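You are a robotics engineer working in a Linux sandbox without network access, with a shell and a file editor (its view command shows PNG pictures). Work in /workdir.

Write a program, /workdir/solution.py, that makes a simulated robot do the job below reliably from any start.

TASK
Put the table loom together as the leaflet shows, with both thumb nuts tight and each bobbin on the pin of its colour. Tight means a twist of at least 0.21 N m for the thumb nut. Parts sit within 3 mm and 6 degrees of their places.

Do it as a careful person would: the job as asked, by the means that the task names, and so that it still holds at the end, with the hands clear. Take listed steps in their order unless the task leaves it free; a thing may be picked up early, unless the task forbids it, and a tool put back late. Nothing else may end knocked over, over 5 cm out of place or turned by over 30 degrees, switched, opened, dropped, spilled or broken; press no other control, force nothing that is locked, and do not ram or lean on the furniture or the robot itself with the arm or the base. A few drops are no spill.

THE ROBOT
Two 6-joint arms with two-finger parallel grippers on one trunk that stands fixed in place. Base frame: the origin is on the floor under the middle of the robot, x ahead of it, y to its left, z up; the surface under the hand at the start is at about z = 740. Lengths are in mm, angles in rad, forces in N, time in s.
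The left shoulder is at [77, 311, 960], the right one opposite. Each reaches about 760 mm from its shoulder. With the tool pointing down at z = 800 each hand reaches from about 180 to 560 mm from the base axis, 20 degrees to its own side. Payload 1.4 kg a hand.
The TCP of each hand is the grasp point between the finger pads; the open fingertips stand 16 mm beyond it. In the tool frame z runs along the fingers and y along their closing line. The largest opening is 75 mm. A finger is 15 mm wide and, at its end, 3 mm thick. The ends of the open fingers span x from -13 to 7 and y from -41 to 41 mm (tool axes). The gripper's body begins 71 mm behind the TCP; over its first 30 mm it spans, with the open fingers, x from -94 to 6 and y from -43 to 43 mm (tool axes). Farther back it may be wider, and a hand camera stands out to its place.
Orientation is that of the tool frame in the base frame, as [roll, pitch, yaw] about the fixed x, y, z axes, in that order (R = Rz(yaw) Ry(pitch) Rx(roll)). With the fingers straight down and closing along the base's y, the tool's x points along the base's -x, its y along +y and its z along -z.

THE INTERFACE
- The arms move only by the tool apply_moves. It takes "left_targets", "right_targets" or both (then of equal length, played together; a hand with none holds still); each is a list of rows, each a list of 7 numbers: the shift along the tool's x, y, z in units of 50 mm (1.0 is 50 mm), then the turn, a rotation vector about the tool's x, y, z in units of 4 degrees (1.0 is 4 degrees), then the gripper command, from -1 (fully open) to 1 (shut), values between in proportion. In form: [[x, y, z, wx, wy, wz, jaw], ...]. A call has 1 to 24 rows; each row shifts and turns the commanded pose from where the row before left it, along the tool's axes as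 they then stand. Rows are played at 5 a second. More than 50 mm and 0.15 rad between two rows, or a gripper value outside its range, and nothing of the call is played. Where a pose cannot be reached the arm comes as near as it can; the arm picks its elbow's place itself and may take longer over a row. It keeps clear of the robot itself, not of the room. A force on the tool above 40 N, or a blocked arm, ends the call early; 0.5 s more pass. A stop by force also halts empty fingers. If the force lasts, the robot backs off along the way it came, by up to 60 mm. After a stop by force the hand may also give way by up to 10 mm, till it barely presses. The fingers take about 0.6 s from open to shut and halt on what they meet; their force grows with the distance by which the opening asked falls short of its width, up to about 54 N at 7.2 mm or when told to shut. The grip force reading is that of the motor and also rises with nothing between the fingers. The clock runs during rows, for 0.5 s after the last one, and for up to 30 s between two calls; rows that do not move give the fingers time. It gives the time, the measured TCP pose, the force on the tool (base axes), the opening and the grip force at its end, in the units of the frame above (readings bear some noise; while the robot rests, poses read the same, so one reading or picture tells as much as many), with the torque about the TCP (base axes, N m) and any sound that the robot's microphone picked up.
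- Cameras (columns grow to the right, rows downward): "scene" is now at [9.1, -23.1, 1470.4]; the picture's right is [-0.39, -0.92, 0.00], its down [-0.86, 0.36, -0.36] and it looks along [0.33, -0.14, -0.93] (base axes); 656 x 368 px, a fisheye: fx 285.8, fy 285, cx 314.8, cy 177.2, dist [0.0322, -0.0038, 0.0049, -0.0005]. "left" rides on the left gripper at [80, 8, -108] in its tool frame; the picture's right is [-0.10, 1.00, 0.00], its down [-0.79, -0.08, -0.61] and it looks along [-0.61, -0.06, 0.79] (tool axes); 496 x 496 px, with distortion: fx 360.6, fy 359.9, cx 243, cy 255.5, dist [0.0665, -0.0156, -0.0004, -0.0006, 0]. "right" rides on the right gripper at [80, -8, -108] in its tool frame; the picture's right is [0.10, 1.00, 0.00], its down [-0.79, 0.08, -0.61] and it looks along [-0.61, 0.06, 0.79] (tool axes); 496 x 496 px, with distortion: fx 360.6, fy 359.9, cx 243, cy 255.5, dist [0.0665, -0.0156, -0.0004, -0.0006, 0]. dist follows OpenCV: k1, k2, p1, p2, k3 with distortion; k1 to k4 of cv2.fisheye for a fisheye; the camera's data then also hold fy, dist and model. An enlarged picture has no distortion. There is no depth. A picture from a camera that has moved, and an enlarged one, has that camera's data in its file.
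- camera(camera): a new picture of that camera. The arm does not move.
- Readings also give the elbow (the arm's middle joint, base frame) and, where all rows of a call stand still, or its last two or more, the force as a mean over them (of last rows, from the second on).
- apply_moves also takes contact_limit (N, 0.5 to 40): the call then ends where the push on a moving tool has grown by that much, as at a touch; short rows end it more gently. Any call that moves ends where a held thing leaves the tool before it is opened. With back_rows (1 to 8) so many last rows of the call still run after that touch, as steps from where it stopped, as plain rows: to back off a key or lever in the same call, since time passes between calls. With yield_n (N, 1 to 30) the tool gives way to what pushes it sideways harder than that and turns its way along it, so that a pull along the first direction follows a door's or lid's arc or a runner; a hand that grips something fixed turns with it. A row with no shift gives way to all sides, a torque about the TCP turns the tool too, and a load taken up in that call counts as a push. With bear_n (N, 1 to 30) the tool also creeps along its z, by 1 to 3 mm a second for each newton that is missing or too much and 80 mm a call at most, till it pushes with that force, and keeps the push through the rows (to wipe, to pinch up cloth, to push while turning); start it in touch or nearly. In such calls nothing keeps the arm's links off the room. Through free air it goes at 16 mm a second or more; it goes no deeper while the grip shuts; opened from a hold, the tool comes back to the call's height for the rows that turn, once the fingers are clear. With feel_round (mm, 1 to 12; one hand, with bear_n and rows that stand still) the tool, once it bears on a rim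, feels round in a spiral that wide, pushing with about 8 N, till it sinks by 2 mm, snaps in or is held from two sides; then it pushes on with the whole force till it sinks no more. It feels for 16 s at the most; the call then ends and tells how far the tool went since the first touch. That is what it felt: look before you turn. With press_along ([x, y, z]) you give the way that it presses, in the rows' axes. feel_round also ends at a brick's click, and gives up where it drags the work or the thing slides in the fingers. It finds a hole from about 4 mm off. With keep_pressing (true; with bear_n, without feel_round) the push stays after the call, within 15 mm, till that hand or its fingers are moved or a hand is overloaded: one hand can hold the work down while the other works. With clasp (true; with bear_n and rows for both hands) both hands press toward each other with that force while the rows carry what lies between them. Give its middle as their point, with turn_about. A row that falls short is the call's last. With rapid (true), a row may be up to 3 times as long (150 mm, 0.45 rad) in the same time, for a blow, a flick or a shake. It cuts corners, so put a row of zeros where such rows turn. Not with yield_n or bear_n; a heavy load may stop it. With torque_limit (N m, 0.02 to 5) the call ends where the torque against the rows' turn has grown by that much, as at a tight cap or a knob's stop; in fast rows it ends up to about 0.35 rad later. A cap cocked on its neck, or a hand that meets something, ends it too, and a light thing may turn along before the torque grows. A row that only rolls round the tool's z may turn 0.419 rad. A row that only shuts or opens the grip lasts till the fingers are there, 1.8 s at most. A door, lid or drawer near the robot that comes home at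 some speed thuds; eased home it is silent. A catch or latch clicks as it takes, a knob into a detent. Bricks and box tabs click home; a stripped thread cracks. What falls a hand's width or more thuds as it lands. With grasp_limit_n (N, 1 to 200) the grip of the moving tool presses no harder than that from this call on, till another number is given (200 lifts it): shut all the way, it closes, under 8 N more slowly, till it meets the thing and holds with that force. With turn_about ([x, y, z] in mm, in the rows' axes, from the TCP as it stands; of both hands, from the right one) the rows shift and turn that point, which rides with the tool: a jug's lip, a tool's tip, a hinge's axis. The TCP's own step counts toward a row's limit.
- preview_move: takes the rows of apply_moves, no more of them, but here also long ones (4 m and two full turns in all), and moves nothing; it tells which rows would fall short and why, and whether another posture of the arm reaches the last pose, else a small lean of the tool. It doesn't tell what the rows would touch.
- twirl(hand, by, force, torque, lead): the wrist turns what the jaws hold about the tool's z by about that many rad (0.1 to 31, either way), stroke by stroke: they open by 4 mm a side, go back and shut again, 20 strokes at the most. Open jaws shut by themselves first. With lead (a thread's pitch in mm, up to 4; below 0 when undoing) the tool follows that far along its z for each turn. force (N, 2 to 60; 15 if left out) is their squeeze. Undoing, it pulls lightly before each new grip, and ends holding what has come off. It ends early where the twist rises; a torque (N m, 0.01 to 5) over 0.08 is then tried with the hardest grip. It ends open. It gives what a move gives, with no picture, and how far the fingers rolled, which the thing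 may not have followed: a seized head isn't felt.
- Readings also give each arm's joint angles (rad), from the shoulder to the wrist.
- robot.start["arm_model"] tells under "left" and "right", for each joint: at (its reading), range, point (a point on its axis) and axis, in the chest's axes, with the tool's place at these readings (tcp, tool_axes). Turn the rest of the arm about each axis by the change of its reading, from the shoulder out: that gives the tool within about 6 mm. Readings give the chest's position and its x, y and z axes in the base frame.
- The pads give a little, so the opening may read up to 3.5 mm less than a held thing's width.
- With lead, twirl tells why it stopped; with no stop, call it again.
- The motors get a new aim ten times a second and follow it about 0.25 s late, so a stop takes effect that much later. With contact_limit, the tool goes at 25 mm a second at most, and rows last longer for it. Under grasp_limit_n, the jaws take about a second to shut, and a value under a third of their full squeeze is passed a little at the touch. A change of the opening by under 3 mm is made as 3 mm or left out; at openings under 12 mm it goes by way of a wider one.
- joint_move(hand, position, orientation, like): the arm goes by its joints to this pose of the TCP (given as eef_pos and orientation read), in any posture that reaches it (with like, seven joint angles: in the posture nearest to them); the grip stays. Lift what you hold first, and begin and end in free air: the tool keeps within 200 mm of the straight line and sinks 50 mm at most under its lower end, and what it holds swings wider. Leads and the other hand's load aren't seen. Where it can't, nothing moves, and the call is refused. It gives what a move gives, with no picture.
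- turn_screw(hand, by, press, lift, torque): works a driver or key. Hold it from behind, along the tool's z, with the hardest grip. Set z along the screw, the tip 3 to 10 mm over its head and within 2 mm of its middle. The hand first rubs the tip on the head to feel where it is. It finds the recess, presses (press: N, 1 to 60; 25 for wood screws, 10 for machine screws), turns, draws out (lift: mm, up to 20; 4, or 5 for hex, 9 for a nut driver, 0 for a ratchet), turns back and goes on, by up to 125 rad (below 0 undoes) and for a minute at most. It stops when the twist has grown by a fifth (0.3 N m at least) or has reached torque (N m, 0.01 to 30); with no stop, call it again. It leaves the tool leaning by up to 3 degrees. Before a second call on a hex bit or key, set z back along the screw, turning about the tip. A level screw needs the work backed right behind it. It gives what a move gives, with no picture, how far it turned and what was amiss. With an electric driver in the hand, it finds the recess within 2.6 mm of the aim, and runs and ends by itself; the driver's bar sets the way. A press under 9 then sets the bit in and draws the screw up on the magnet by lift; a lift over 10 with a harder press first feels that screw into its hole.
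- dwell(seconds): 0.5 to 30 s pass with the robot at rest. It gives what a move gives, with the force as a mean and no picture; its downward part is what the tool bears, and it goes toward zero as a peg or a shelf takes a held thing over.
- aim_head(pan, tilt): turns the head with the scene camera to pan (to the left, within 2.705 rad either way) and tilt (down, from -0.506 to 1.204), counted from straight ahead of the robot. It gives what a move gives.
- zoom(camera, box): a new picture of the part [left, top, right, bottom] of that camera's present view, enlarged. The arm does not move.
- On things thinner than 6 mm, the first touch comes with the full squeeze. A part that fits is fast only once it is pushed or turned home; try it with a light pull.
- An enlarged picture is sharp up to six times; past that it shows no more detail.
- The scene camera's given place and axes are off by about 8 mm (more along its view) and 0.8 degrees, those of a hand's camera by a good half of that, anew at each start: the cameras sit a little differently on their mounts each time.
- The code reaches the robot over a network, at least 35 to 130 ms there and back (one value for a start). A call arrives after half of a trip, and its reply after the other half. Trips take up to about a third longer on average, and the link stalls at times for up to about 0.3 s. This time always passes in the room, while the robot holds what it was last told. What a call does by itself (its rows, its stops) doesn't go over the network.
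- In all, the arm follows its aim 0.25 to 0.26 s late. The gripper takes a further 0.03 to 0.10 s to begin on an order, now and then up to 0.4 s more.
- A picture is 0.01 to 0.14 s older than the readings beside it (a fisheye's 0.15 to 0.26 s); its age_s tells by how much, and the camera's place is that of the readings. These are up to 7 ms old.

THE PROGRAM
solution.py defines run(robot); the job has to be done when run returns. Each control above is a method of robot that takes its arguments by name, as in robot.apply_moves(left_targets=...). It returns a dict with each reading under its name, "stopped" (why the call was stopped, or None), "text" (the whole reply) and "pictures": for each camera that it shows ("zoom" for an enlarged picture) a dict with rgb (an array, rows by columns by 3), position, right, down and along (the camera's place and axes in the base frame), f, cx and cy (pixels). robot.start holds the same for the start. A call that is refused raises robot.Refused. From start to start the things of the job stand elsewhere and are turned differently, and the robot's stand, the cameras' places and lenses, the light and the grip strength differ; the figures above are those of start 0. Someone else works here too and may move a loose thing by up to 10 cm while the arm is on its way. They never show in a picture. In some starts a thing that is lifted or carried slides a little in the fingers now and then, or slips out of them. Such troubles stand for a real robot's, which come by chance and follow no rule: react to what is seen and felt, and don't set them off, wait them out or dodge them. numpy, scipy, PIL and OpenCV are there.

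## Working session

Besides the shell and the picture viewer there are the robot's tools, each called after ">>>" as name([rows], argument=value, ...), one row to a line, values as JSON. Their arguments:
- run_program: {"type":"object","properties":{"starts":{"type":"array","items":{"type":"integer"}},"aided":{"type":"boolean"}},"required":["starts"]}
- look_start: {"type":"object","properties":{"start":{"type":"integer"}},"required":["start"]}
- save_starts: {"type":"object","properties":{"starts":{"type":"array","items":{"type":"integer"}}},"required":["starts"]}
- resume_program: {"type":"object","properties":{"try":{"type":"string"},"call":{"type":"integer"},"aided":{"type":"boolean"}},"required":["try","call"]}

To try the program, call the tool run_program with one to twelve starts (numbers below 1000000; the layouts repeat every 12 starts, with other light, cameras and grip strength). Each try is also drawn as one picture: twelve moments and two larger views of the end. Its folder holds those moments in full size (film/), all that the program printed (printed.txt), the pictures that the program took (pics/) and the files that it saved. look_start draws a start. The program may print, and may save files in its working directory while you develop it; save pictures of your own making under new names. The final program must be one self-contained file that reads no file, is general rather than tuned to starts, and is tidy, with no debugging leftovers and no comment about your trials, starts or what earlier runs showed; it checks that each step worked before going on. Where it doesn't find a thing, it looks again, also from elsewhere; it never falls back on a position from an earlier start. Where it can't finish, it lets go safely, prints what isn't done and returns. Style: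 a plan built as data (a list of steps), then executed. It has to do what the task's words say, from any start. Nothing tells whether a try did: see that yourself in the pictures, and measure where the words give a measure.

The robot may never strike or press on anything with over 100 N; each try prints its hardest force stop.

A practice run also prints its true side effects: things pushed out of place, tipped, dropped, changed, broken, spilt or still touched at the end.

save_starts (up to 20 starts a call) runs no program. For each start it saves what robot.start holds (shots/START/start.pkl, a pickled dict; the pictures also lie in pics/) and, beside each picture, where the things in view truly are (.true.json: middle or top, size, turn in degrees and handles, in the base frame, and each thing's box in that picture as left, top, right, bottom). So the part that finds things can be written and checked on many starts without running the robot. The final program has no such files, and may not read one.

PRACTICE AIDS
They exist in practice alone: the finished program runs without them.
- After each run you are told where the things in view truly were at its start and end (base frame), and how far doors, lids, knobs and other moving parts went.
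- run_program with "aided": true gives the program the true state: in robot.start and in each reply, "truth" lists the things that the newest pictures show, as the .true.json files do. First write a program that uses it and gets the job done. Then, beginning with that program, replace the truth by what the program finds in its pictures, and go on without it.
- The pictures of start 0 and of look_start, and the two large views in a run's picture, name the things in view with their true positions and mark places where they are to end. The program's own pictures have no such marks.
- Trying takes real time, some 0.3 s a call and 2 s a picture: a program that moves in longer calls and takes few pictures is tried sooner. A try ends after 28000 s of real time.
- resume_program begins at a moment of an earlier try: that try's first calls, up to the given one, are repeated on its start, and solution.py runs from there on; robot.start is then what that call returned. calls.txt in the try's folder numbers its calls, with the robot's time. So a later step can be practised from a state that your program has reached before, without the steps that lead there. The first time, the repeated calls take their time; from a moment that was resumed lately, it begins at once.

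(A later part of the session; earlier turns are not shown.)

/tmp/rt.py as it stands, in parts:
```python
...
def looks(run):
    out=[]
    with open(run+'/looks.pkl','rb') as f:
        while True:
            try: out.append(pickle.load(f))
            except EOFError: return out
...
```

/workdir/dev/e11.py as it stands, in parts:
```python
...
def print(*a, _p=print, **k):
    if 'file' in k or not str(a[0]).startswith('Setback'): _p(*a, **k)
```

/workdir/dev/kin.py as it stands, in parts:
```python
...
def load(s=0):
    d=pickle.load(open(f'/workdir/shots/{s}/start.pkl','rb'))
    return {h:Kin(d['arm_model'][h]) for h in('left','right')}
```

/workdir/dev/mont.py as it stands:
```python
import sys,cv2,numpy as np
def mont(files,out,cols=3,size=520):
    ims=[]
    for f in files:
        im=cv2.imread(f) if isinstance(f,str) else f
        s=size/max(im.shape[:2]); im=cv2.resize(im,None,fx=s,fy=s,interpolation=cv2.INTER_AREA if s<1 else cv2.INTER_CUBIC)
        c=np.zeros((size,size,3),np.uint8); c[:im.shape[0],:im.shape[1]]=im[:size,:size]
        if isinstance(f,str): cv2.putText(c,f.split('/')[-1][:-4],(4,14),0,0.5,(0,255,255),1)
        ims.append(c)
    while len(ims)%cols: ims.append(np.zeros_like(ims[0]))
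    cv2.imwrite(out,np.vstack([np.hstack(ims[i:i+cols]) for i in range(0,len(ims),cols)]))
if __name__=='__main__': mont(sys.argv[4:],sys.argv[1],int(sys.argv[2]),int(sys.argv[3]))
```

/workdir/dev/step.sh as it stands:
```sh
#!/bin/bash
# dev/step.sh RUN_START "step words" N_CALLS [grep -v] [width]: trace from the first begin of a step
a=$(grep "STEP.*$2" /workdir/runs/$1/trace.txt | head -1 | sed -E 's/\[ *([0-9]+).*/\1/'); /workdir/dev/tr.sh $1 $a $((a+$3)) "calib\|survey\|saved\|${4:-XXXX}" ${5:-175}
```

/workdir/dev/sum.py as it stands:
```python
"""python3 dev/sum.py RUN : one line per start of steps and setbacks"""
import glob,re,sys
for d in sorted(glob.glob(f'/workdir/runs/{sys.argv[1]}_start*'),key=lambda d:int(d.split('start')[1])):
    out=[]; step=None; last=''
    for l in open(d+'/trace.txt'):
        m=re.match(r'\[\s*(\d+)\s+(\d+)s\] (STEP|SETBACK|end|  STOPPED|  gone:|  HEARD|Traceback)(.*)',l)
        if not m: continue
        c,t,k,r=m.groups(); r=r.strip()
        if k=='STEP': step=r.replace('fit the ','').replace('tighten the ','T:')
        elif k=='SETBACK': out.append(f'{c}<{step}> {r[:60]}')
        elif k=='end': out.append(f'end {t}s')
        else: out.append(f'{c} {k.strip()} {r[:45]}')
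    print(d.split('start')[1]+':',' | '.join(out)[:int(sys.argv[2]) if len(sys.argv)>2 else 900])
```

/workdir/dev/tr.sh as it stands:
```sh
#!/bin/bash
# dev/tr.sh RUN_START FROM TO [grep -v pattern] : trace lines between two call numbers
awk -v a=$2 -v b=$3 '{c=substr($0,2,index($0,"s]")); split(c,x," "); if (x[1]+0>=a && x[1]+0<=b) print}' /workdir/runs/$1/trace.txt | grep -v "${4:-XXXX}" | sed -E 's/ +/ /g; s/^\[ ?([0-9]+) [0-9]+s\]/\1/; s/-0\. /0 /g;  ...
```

```bash
cd /workdir && python3 dev/mont.py /tmp/m.png 3 600 runs/032_start71/ov/p214.jpg runs/032_start71/ov/p216.jpg $(ls runs/032_start71/pics/*zoom.png | sort -t/ -k4 -n | tail -1) 2>&1 | tail -1; python3 dev/sum.py 032 1200 | grep "^63\|^61\|^64\|^68"
```

```text
61: 236 gone: nut None [ 457.6 -341.9  743.6] | 236 gone: nut None [ 458.8 -277.   743.6] | end 3165s
63: 4<None> -1.0026667 is not a number from -1 to 1 | 5<None> -1.0026667 is not a number from -1 to 1 | 244 gone: comb None [ 490.9 -324.3  743.6] | 244 gone: nut None [ 464.5 -175.1  743.5] | 244 gone: nut None [ 464.5 -240.   743.6] | 594<T:left nut> something is in the way | end 3108s
64: 665 gone: heddle None [ 608.3 -119.4  747.4] | end 3379s
68: 238 gone: nut None [ 471.8 -258.7  743.5] | 238 gone: nut None [ 469.2 -323.9  743.5] | end 3347s
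```

View /tmp/m.png

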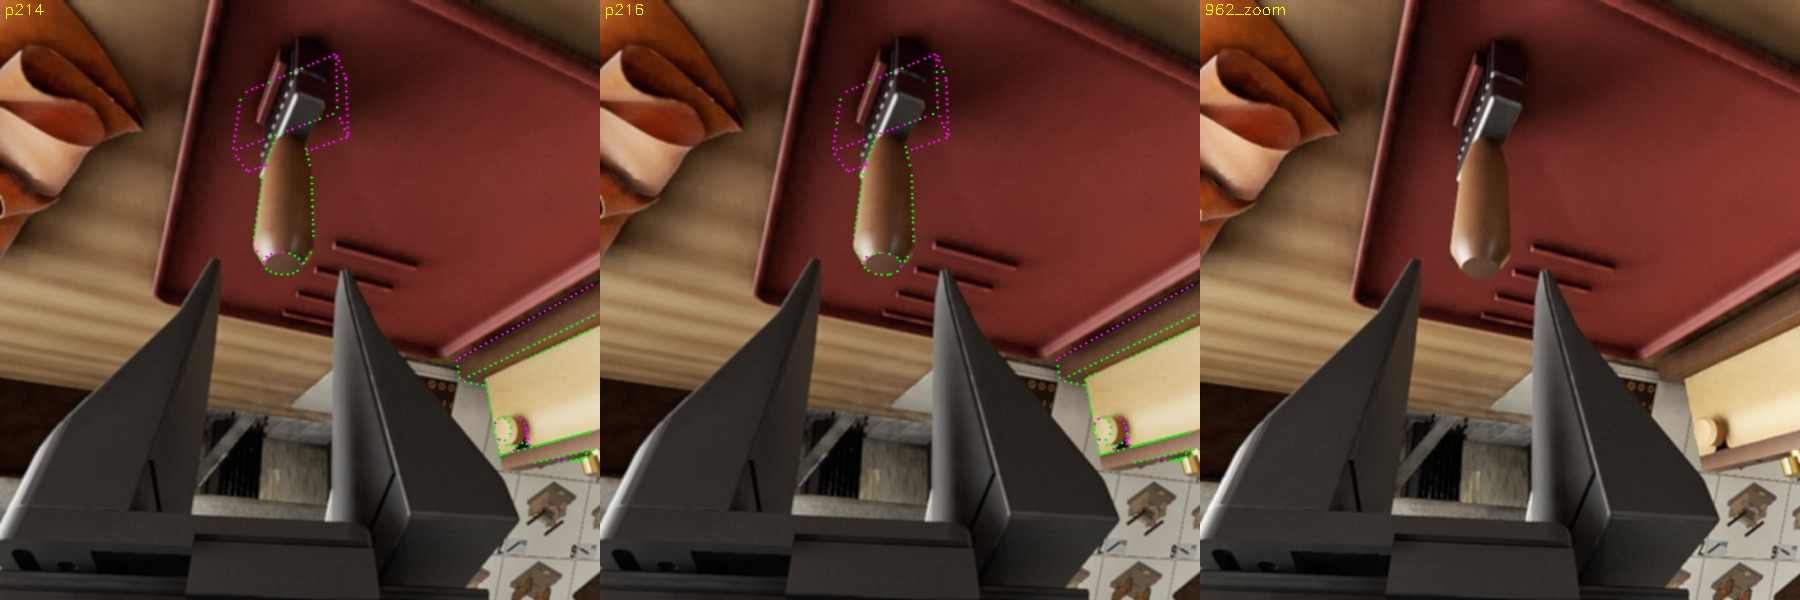

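```bash
cd /workdir && for p in "63 594" "66 572" "70 651"; do set -- $p; echo "== $1"; dev/tr.sh 032_start$1 $(($2-14)) $(($2)) "calib\|survey\|saved\|drift" 175 | tail -11; grep "stroke [0-9]" runs/032_start$1/trace.txt | tail -1 | cut -c1-200; done; dev/tr.sh 032_start64 664 672 "calib\|saved\|drift" 230
```

```text
== 63
582 lag [-1.3 0.5 0.7 -0.1 0.2 0 ] bias [-1.9 0 2.1 -0.3 -0.3 0.2] trail [ 1 -1 1 -1 1 1.]
583 lag [-0.1 -0.7 0 0.1 -0.1 -0.1] bias [-2.6 0.2 2.5 -0.4 -0.2 0.2] trail [ 1 -1 1 -1 1 1.]
586 p139 look left hand [0 0.2 0.4 0 0 0 ] rest [ 0.9 2063.8] nut [0 0 -0.5 0 0 0 ] [ 0.9 84 ] grades 0.74 0.90
586 nut at 2.90 truth-est [ 0.5 0.6 -0.4] tilt 0
587 lag [ 0.5 -0.1 1.6 -0.1 -0.3 0.2] bias [-2.6 -0.2 2.5 -0.4 -0.3 0.2] trail [ 1 -1 1 -1 1 1.]
588 lag [ 3.6 1.7 1.7 0.2 -0.6 0.6] bias [-2.4 -0.2 3.3 -0.4 -0.4 0.3] trail [ 1 -1 1 -1 1 1.]
588 stroke lagged
592 lag [-1.5 0.8 -0.7 -0.1 0.1 0.1] bias [-2.4 -0.2 3.3 -0.4 -0.4 0.3] trail [-1 1 1 -1 1 -1.]
593 p140 look left hand [ 0.1 0.1 -0.1 0 0 0 ] rest [ 0.8 221.1] nut [ 0.2 0.1 -0.5 0 0 0 ] [ 0.8 68 ] grades 0.61 0.76
594 lag [ -3.8 1.2 -15.5 0.7 2.7 -0.1] bias [-3.9 0.5 2.6 -0.5 -0.3 0.3] trail [-1 1 1 -1 1 -1.]
594 SETBACK something is in the way
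[607 2197s]   stroke 7.5 left 10 [601. 112. 861.] lean 75 az -40 tiltY -0 spare 170 room 0.69 -> [609. 116. 861.] lean 75 az -85 tiltY -0 spare 34 room 0.25 [-6.  0. 15.]
== 66
560 lag [ 0.2 0.4 0.3 -0.1 -0.5 0 ] bias [ 0.5 -1.1 2.8 0.1 0 0.1] trail [ 1 -1 1 -1 1 1.]
563 p132 look left hand [ 0.5 0.4 0.1 0 0 0 ] rest [ 0.9 2116.6] nut [-0.2 -0.3 -0.5 0 0 0 ] [ 0.9 78 ] grades 0.52 0.87
563 nut at 2.30 truth-est [-0.1 -0.1 0.4] tilt 0
564 lag [-0.6 0.2 0.4 0.2 0.1 0.2] bias [ 0.6 -0.9 2.9 0.1 -0.2 0 ] trail [ 1 -1 1 -1 1 1.]
565 lag [ 0.5 -0.2 1.5 -0.1 0.1 0 ] bias [ 0.3 -0.9 3.2 0.2 -0.2 0.1] trail [ 1 -1 1 -1 1 1.]
566 lag [ 4.5 2.2 4.2 0.2 -1.1 0.7] bias [ 0.5 -1 3.9 0.1 -0.2 0.1] trail [ 1 -1 1 -1 1 1.]
566 stroke lagged
570 lag [0 0.5 0.3 -0.1 -0.3 0.1] bias [ 0.5 -1 3.9 0.1 -0.2 0.1] trail [-0.9 1 1 -1 1 -1 ]
571 p133 look left hand [0.2 0.9 0.1 0 0 0 ] rest [ 0.8 236.9] nut [ 0.2 0 -0.7 0 0 0 ] [ 0.9 73 ] grades 0.58 0.78 !heddle 0.29/37
572 lag [ -5 2.2 -16.5 0.8 3.2 0 ] bias [ 0.5 -0.4 4.2 0 -0.5 0.2] trail [-0.9 1 1 -1 1 -1 ]
572 SETBACK something is in the way
[585 2187s]   stroke 7.6 left 10 [600. 112. 860.] lean 75 az -40 tiltY 0 spare 171 room 0.74 -> [608. 116. 860.] lean 75 az -85 tiltY -0 spare 35 room 0.27 [-6.  0. 15.]
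== 70
639 nut at -0.12 truth-est [-0.8 0.5 0.4] tilt 0
641 twist 0.07 w 27.4
642 twist 0.05 w 27.4
643 twist 0.04 w 27.4
644 lag [ 0.7 -0.1 0.3 0.1 -0.1 -0.1] bias [ 0 1.4 8.5 0.2 0 -0.5] trail [ 1 -1 1 -1 1 1.]
645 lag [ 2.2 2 4.1 0.1 -0.7 0.8] bias [ 0.4 1.4 8.7 0.2 -0.1 -0.5] trail [ 1 -1 1 -1 1 1.]
645 stroke lagged
649 lag [ 1 1.4 0.5 0 -0.1 0 ] bias [ 0.4 1.4 8.7 0.2 -0.1 -0.5] trail [-1 1 -0.6 -1 1 -1 ]
650 p157 look left hand [-0.3 -0.5 0 0 0 0 ] rest [ 0.9 195.2] nut [-0.1 -0.1 -0.1 0 0 0 ] [ 1 57.] grades 0.72 0.95 !heddle 0.23/19
651 lag [ -5 1 -15.7 1.1 2.9 -0.1] bias [ 1.4 2.8 9.2 0.2 -0.2 -0.5] trail [-0.9 1 -1 -1 1 -1 ]
651 SETBACK something is in the way
[664 2610s]   stroke 7.0 left 9 [603.  61. 858.] lean 82 az -45 tiltY 0 spare 160 room 0.51 -> [610.  65. 858.] lean 82 az -85 tiltY -0 spare 59 room 0.23 [-6.  0. 15.]
665 p154 survey boa 0.90 sid 0.86 sid 0.83 hed 0.43 rol 0.93 rol 0.95 rai 0.96 rai 0.92 com 0.74 bob 0.85 bob 0.75 bob 0.77 nut 0.85 nut 0.94 head [ 0.1 -0.1 -0.3 0 0 0 ]
665 gone: heddle None [ 608.3 -119.4 747.4]
666 p155 look left hand [ 0.2 0.3 0 0.1 0 0.1] rest [ 0.8 551.8] grades 0.76
667 p156 look right hand [-0.1 0 0 0 0 0 ] rest [ 0.8 627.4] grades 0.77 !nut 0.25/12
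671 p157 examine heddle 0.75/408 at [ 610.4 -118.8 807 ] lean 2 moved [-0.2 0.9 0.6 0.4 2.2 -0.1] overlap False truth-est [ 1.6 -1.2 0 ]* tilt 3
671 STEP fit the yellow bobbin
671 direct 0.7
671 leg 0.7 right pick [ 518 -347 774.] lean 23 az -40 tiltY -0 spare 115 room 1.09 put [ 480 -127 792.] lean 23 az 20 tiltY -0 spare 127 room 1.15 grip [-3.8 0 29.9]
```

```bash
cd /workdir && cat dev/stat.py | head -30; python3 dev/stat.py 032 | cut -c1-200; for k in 60 62 63 64; do echo == $k; dev/step.sh 032_start$k "centre the warp" 120 "drift\|look\|lag" 150 | head -24; done
```

```text
"""python3 dev/stat.py RUN : attempts per step, look retries"""
import glob,re,sys,collections
A=collections.defaultdict(list)
for d in sorted(glob.glob(f'/workdir/runs/{sys.argv[1]}_start*')):
    k=d.split('start')[1]; step=None; c=collections.defaultdict(collections.Counter); last=None
    for l in open(d+'/trace.txt'):
        m=re.match(r'\[\s*(\d+)\s+(\d+)s\] (.*)',l)
        if not m: continue
        call,_,r=m.groups()
        if r.startswith('STEP'): step=r[5:].replace('fit the ','').replace('tighten the ','T:')
        for key,pat in (('g','at grip'),('o','over seat'),('p','pressed'),('r','released')):
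            if pat in r: c[step][key]+=1
        if ' look ' in r:
            if call==last: c[step]['x']+=1
            last=call
    for s,n in c.items(): A[s].append(f"{k}:{n['g']}{n['o']}{n['p']}{n['r']}"+(f"x{n['x']}" if n['x'] else ''))
print('start: at-grip, over-seat, pressed, released, x extra fits')
for s,v in A.items(): print(f'{str(s):14}',' '.join(v))
start: at-grip, over-seat, pressed, released, x extra fits
right side     60:1111 61:1111 62:1111 63:1211 64:1111 65:1111 66:1111 67:1111 68:1111 69:1211 70:1211 71:4111x2
left side      60:1111 61:1111 62:1111 63:1211 64:1111 65:1111 66:1111 67:1111 68:1111 69:1111 70:1111 71:1311
heddle         60:1111 61:1111 62:1311 63:1111 64:1111 65:1111 66:1111 67:1411 68:1211x2 69:1111 70:1111 71:1211x3
warp roller    60:1111 61:1111 62:1111 63:1211 64:1111 65:1111 66:1111 67:1111 68:1211 69:2211 70:1311 71:3422
kilim roller   60:1211 61:3111 62:2111 63:1111 64:2211 66:1111 67:1111 68:1211 69:1211 70:1211 71:1211
right rail     60:1111 61:1111 62:1111 63:1111 64:1111 66:1111 67:1111 68:1111 69:3121x3 70:1211 71:1211
left rail      60:1111 61:1111 62:1211 63:1111 64:1111 66:1111 67:1111 68:1111 69:1111 70:1111 71:1211
right nut      60:1111x2 61:1111 62:1111x2 63:1111 64:1211 66:1111 67:1111 68:1111 69:1111 70:1111 71:1111
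T:right nut    60:2000 61:1000 62:3000 63:1000 64:5000x7 66:1000 67:1000 68:1000 69:1000x1 70:1000x10 71:1000
left nut       60:1211 61:1111 62:1211 63:3111 64:1111 66:2111 67:1211 68:1211 69:1211 70:1211 71:1121x3
T:left nut     60:2000 61:1000 62:2000 63:3000 64:1000 66:3000 67:3000 68:3000 69:2000 70:5000 71:1000
yellow bobbin  60:1111 61:1111 62:1111 63:1211 64:1111 66:1211 67:1111 68:1111 69:1111 70:1111 71:1111
blue bobbin    60:1111 61:1111 62:1111 63:1111 64:1111 66:1211 67:1111 68:1111 69:1211 70:1111 71:1111
red bobbin     60:1111 61:1111 62:1111 63:1111 64:1111x2 66:1111 67:1211 68:1211 69:1111 70:1211 71:1111x7
comb           60:1121x2 61:1111 62:2111 63:1111 64:1111x1 66:1211x1 67:2111x2 68:1111 69:1111x1 70:1111x1 71:0000x10
== 60
816 STEP centre the warp roller
819 roller at 1.68 truth-est [ 1.1 -0.4 0.3]* tilt 27
819 poke 1.3 left [665 45 818.] lean 75 az -60 tiltY 29 spare 65 room 0.78 x [ 0.3 0.4 -0.8]
825 roller at 1.66 truth-est [-0.7 -0.6 0.3] tilt 27
829 roller at 1.69 truth-est [-0.7 -0.6 0.3] tilt 27
829 poke off [ 2.7 6 4.6 -0.1 -0.4 0 ]
833 roller at 0.81 truth-est [-0.7 -0.8 0.3] tilt 27
833 poke off [ 2.2 1.5 1.4 -0.1 -0.1 0 ]
837 roller at 0.56 truth-est [-0.6 -0.5 0.3] tilt 27
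837 poke off [ 2.4 1.9 1.1 0 -0.1 0.1]
841 roller at 0.42 truth-est [-0.6 -0.4 0.2] tilt 27
854 STEP centre the kilim roller
857 roller at 2.16 truth-est [ 0.9 0 0.3]* tilt 9
857 poke 1.0 left [547 45 820.] lean 60 az -80 tiltY 26 spare 106 room 0.65 x [ 0.4 0.5 -0.8]
863 roller at 2.16 truth-est [-0.6 -0.2 0.4] tilt 9
867 roller at 2.15 truth-est [-0.6 -0.2 0.4] tilt 9
867 poke off [-0.3 5.2 0.9 0.2 -0.5 -0.3]
871 roller at 1.65 truth-est [-0.6 0.3 0.4] tilt 9
871 poke off [ 0.2 3 0.6 0.3 -0.4 -0.1]
875 roller at 0.85 truth-est [-0.6 0.1 0.4] tilt 9
875 poke off [ 0.6 2.1 0.5 0.3 -0.3 0 ]
879 roller at -1.04 truth-est [-0.5 0 0.4] tilt 9
879 poke off [ 0.7 0.4 0.6 0.3 -0.4 0 ]
883 roller at -1.13 truth-est [-0.6 0.1 0.3] tilt 9
== 62
831 STEP centre the warp roller
834 roller at 1.91 truth-est [ 1.7 -2.5 0.4]* tilt 27
834 poke 1.3 left [663 46 821.] lean 60 az -60 tiltY 49 spare 66 room 0.55 x [ 0.6 0.6 -0.4]
840 roller at 1.80 truth-est [-0.7 -0.7 0.5] tilt 27
844 roller at 1.82 truth-est [-0.7 -0.7 0.5] tilt 27
844 poke off [0.1 4.9 0.2 0.1 0.1 0.2]
848 roller at 1.61 truth-est [-0.8 -0.5 0.5] tilt 27
848 poke off [-0.2 2.2 -0.5 0.1 0.1 0.1]
852 roller at 1.02 truth-est [ 0.1 -0.9 0.5] tilt 27
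852 poke off [ 0.9 2.3 -0.5 0.2 0.1 0.4]
856 roller at 0.94 truth-est [ 0 -0.8 0.6] tilt 27
856 poke off [ 0.8 1.2 -0.6 0.2 0.1 0.4]
860 roller at 0.41 truth-est [ 0 -0.3 0.6] tilt 27
860 poke off [ 1.1 1.4 -0.3 0.3 0.1 0.6]
864 roller at 0.16 truth-est [ 0 0 0.6] tilt 27
877 STEP centre the kilim roller
880 roller at 1.89 truth-est [ 2.2 -1.7 0.4]* tilt 9
880 poke 1.0 left [546 47 820.] lean 60 az -80 tiltY 26 spare 117 room 0.65 x [ 0.4 0.5 -0.8]
886 roller at 1.93 truth-est [-0.1 0 0.4] tilt 9
890 roller at 1.94 truth-est [-0.1 0 0.5] tilt 9
890 poke off [ 1.4 5.4 -0.2 -0.3 -0.2 0.1]
894 roller at 1.06 truth-est [-0.1 -0.1 0.5] tilt 9
894 poke off [ 1.8 2 -0.1 -0.3 -0.3 0.1]
898 roller at 0.70 truth-est [-0.2 -0.7 0.4] tilt 9
== 63
827 STEP centre the warp roller
830 roller at -2.07 truth-est [ 1 -0.1 0.2]* tilt 27
830 poke 1.3 right [664 -85 821.] lean 60 az 60 tiltY -49 spare 71 room 0.52 x [ 0.6 -0.6 -0.4]
836 roller at -2.04 truth-est [0.5 0 0.2] tilt 27
840 roller at -2.03 truth-est [0.5 0 0.1] tilt 27
840 poke off [ 0.9 -5 1.2 -0.3 -0.2 -0.1]
844 roller at -1.95 truth-est [ 0.4 -0.1 0.1] tilt 27
844 poke off [ 1.6 -2.1 2.2 -0.3 -0.5 -0.1]
848 roller at -1.78 truth-est [ 0.4 -0.3 0.1] tilt 27
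848 poke off [ 1.6 -2.1 2 -0.3 -0.5 -0.3]
852 roller at -1.19 truth-est [0.4 0.2 0.1] tilt 27
852 poke off [ 1.7 -0.9 1.5 -0.3 -0.3 -0.3]
856 roller at -0.89 truth-est [ 0.4 -0.1 0.1] tilt 27
856 poke off [ 2.1 -1.2 1.9 -0.4 -0.4 -0.4]
860 roller at 0.11 truth-est [ 0.4 -0.2 0 ] tilt 27
860 poke off [ 2.1 -0.4 2.2 -0.4 -0.5 -0.5]
864 roller at 0.21 truth-est [ 0.4 -0.3 0 ] tilt 27
877 STEP centre the kilim roller
880 roller at 0.26 truth-est [ 0.6 -0.3 0.4]* tilt 9
890 end; robot time 2716 cpu 276 clock None
== 64
819 STEP centre the warp roller
822 roller at 1.86 truth-est [ 2.2 -1.7 0.1]* tilt 9
822 poke 1.4 left [665 -4 818.] lean 75 az -60 tiltY 29 spare 57 room 0.86 x [ 0.3 0.4 -0.8]
828 roller at 1.77 truth-est [ 0.6 -0.8 0.2] tilt 9
832 roller at 1.83 truth-est [ 0.6 -0.8 0.1] tilt 9
832 poke off [ 1 5.3 0.1 0 0.2 0 ]
836 roller at 1.10 truth-est [ 0.6 -0.1 0.1] tilt 9
836 poke off [1.3 2.1 1.2 0 0.1 0.1]
840 roller at 0.49 truth-est [ 0.7 -0.5 0.1] tilt 9
840 poke off [ 2 1.6 1.5 0 0.2 0.1]
844 roller at 0.44 truth-est [ 0.6 -0.5 0.1] tilt 9
857 STEP centre the kilim roller
860 roller at 1.66 truth-est [ 1.8 -1.5 0.2]* tilt 9
860 poke 0.9 left [547 -4 820.] lean 60 az -80 tiltY 26 spare 101 room 0.71 x [ 0.4 0.5 -0.8]
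866 roller at 1.64 truth-est [ 0.2 -0.6 0.2] tilt 9
870 roller at 1.64 truth-est [ 0.2 -0.6 0.2] tilt 9
870 poke off [ 1 5 1 0 -0.4 0.2]
874 roller at 0.93 truth-est [ 0.2 -0.9 0.3] tilt 9
874 poke off [ 1.1 2.6 0.3 0 -0.4 0.3]
878 roller at 0.36 truth-est [ 0.3 -0.3 0.3] tilt 9
878 poke off [ 1 1.9 0.2 0 -0.3 0.3]
882 roller at 0.24 truth-est [ 0.3 -0.2 0.2] tilt 9
895 end; robot time 2925 cpu 302 clock None
```

```bash
cd /workdir && python3 dev/mont.py /tmp/m.png 3 640 runs/032_start66/ov/p132.jpg runs/032_start66/ov/p133.jpg runs/032_start70/ov/p157.jpg 2>&1 | tail -1; python3 - <<'EOF'
import pickle
for k,a,b in ((66,540,600),(70,620,670),(63,570,620)):
    f=open(f'/workdir/runs/032_start{k}/looks.pkl','rb'); out=[]
    while True:
        try: d=pickle.load(f)
        except EOFError: break
        if a<=d['calls']<=b:
            out+=[(d['calls'],t['centre'][:2],t['tilt']) for t in d['truth'] if 'heddle' in t['name']]
            h=[n for n in d['nodes'] if n['name']=='heddle'][0]
    print(k,out, h['anchor'][:3,2].round(3))
EOF
```

```text
66 [(542, [609.0, 30.0], 0), (549, [610.0, 29.0], 0), (556, [610.0, 29.0], 0), (563, [610.0, 29.0], 0), (571, [606.0, 29.0], 4), (584, [610.0, 29.0], 0), (585, [610.0, 29.0], 0), (588, [610.0, 29.0], 0), (590, [610.0, 29.0], 0), (597, [610.0, 29.0], 0)] [0.003 0.001 1.   ]
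70 [(621, [611.0, -21.0], 0), (624, [611.0, -21.0], 0), (629, [611.0, -21.0], 0), (639, [610.0, -21.0], 0), (650, [607.0, -21.0], 4), (663, [611.0, -21.0], 0), (664, [611.0, -21.0], 0), (667, [611.0, -21.0], 0), (669, [611.0, -21.0], 0)] [-0.002  0.005  1.   ]
63 [(572, [610.0, 30.0], 0), (579, [610.0, 30.0], 0), (586, [610.0, 30.0], 0), (593, [606.0, 30.0], 4), (606, [610.0, 30.0], 0), (607, [610.0, 30.0], 0), (610, [610.0, 30.0], 0), (612, [610.0, 30.0], 0), (619, [610.0, 30.0], 0)] [0.005 0.004 1.   ]
```

View /tmp/m.png

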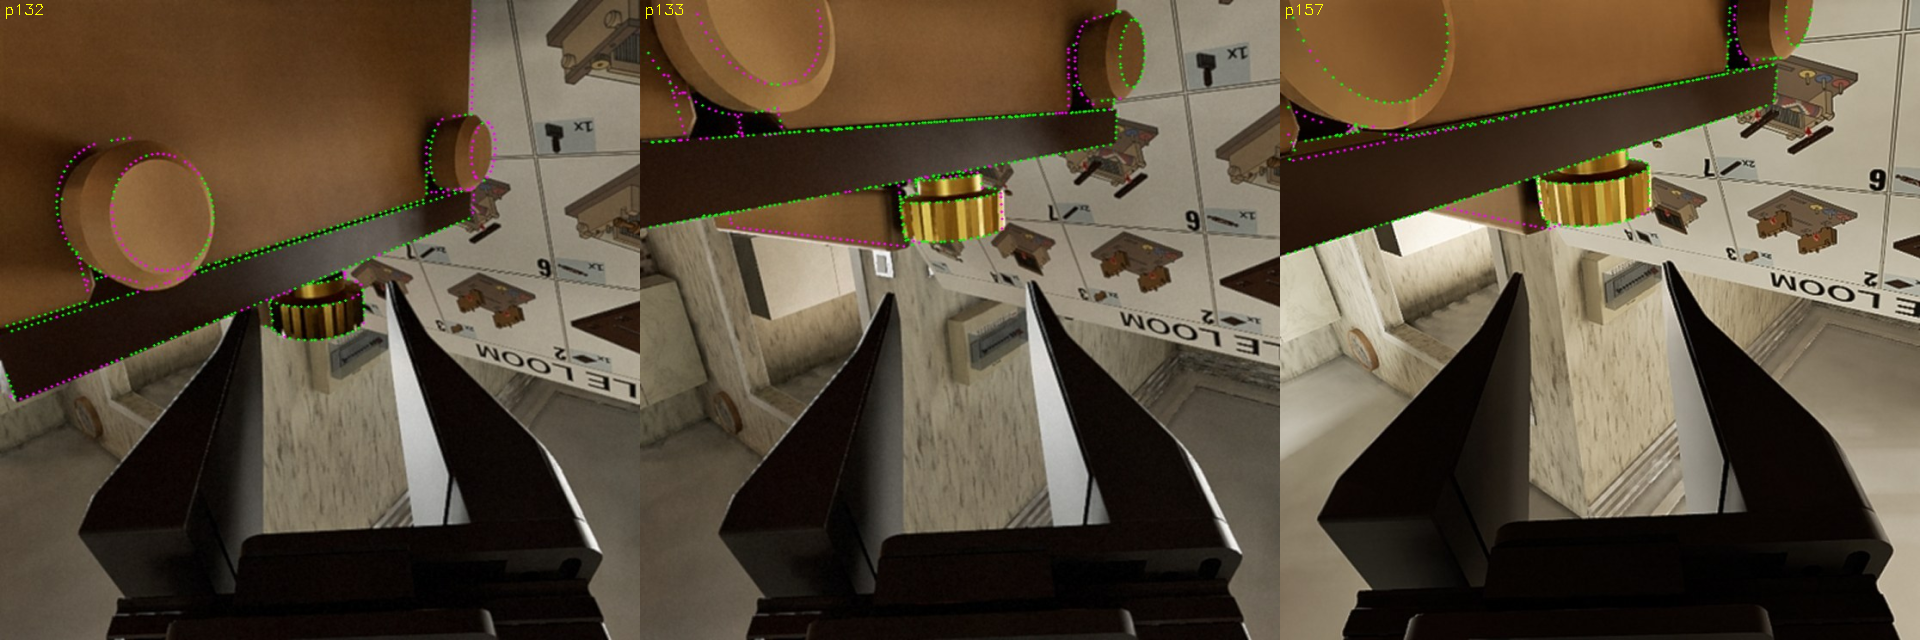

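```bash
cd /workdir && cat > /tmp/ht.py <<'EOF'
import sys,pickle,numpy as np,glob,re
def looks(run):
    with open(run+'/looks.pkl','rb') as f:
        while True:
            try: yield pickle.load(f)
            except EOFError: return
for R in sys.argv[2:]:
  for run in sorted(glob.glob(f'/workdir/runs/{R}_start*')):
    steps=[(int(re.match(r'\[\s*(\d+)',l)[1]),l.split('STEP')[1].strip()) for l in open(run+'/trace.txt') if 'STEP' in l]
    out=[];last=0
    for d in looks(run):
        for t in d['truth'] or []:
            if sys.argv[1] in t['name'] and any(n['name']==sys.argv[1] and n['step'] for n in d['nodes']):
                if t['tilt']!=last:
                    st=[s for c,s in steps if c<=d['calls']][-1]; last=t['tilt']
                    out.append(f"{d['calls']}{''.join(w[0] for w in st.split() if w!='the')}:{t['tilt']}@{t['centre'][0]:.0f},{t['centre'][1]:.0f}")
    if out: print(run[-2:],' '.join(out))
EOF
python3 /tmp/ht.py heddle 031 032; python3 /tmp/ht.py comb 031 032
```

```text
48 507fln:1@609,-70 512fln:0@610,-69
49 665tln:2@608,-70 675tln:0@610,-70
50 368frn:2@611,-70 372frn:3@613,-70 377frn:0@610,-70 385frn:4@613,-69 389frn:3@612,-69 394frn:0@610,-69 599tln:1@610,-70 606tln:0@611,-70 613tln:2@608,-71 620tln:0@611,-71 634tln:3@608,-71 641tln:0@611,-71
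51 521fln:2@612,31 525fln:1@611,30 530fln:0@610,30 642tln:4@606,30 644tln:0@610,30
53 568fln:4@613,-118 572fln:0@610,-120 581fln:5@613,-118 585fln:3@607,-120 590fln:2@611,-120 594fln:0@609,-120 602fln:5@613,-118 611fln:0@609,-120
54 519fln:1@611,31 523fln:0@610,31 569tln:4@606,30 575tln:0@610,30 596tln:4@607,30 604tln:0@611,30 645tln:4@607,29 647tln:0@610,30 669tln:4@607,29 679tln:0@610,30
55 444frn:1@610,-70 448frn:0@609,-70
57 324frn:3@612,30 328frn:4@613,31 333frn:0@610,31 584tln:4@607,30 586tln:0@610,30
58 553tln:4@607,-21 564tln:0@610,-20 644tln:3@607,-21 657tln:0@611,-21
59 384trn:3@612,-70 391trn:0@610,-70 398trn:3@613,-70 405trn:0@610,-70
60 550tln:4@606,-70 552tln:3@607,-70 558tln:0@609,-70 579tln:2@608,-71 586tln:0@610,-70
61 537tln:2@612,-70 544tln:0@610,-70
63 593tln:4@606,30 606tln:0@610,30
64 521fln:1@609,-120 526fln:0@610,-120 640tln:1@611,-120 652tln:0@610,-120 666tln:3@612,-120 692fyb:0@610,-120
66 393trn:4@613,30 400trn:0@609,30 571tln:4@606,29 584tln:0@610,29 654tln:4@613,30 680fyb:3@612,30 685fyb:0@610,30
67 564tln:4@607,-70 566tln:0@610,-70
68 558tln:4@606,-70 565tln:0@609,-70 628tln:1@610,-70 635tln:0@609,-70 657tln:3@612,-70 670tln:0@609,-69
69 577tln:4@606,30 584tln:0@610,30 592tln:4@606,30 594tln:0@610,30 605tln:3@613,30 612tln:0@610,30
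70 464trn:3@613,-20 474trn:0@610,-20 650tln:4@607,-21 663tln:0@611,-21
71 719tln:2@612,-70 735tln:0@610,-70
```

```bash
cd /workdir && ls src dev && wc -l src/*
```

```text
dev:
__pycache__
calib1.py
e1.py
e10.py
e11.py
e12.py
e13.py
e14.py
e2.py
e3.py
e4.py
e5.py
e6.py
e7.py
e8.py
e9.py
head0.py
hooks.py
kin.py
lib.py
mont.py
offline.py
shapefit.py
src_031
src_032
stat.py
step.sh
sub.py
sum.py
tr.sh

src:
10_geom.py
20_shape.py
25_parts.py
30_vision.py
35_search.py
40_kinematics.py
45_grips.py
50_arm.py
60_bench.py
65_survey.py
70_builder.py
75_nuts.py
80_rollers.py
90_plan.py
   113 src/10_geom.py
   139 src/20_shape.py
   136 src/25_parts.py
   326 src/30_vision.py
   113 src/35_search.py
   223 src/40_kinematics.py
    98 src/45_grips.py
   228 src/50_arm.py
   146 src/60_bench.py
   183 src/65_survey.py
   371 src/70_builder.py
    99 src/75_nuts.py
    66 src/80_rollers.py
   133 src/90_plan.py
  2374 total
```

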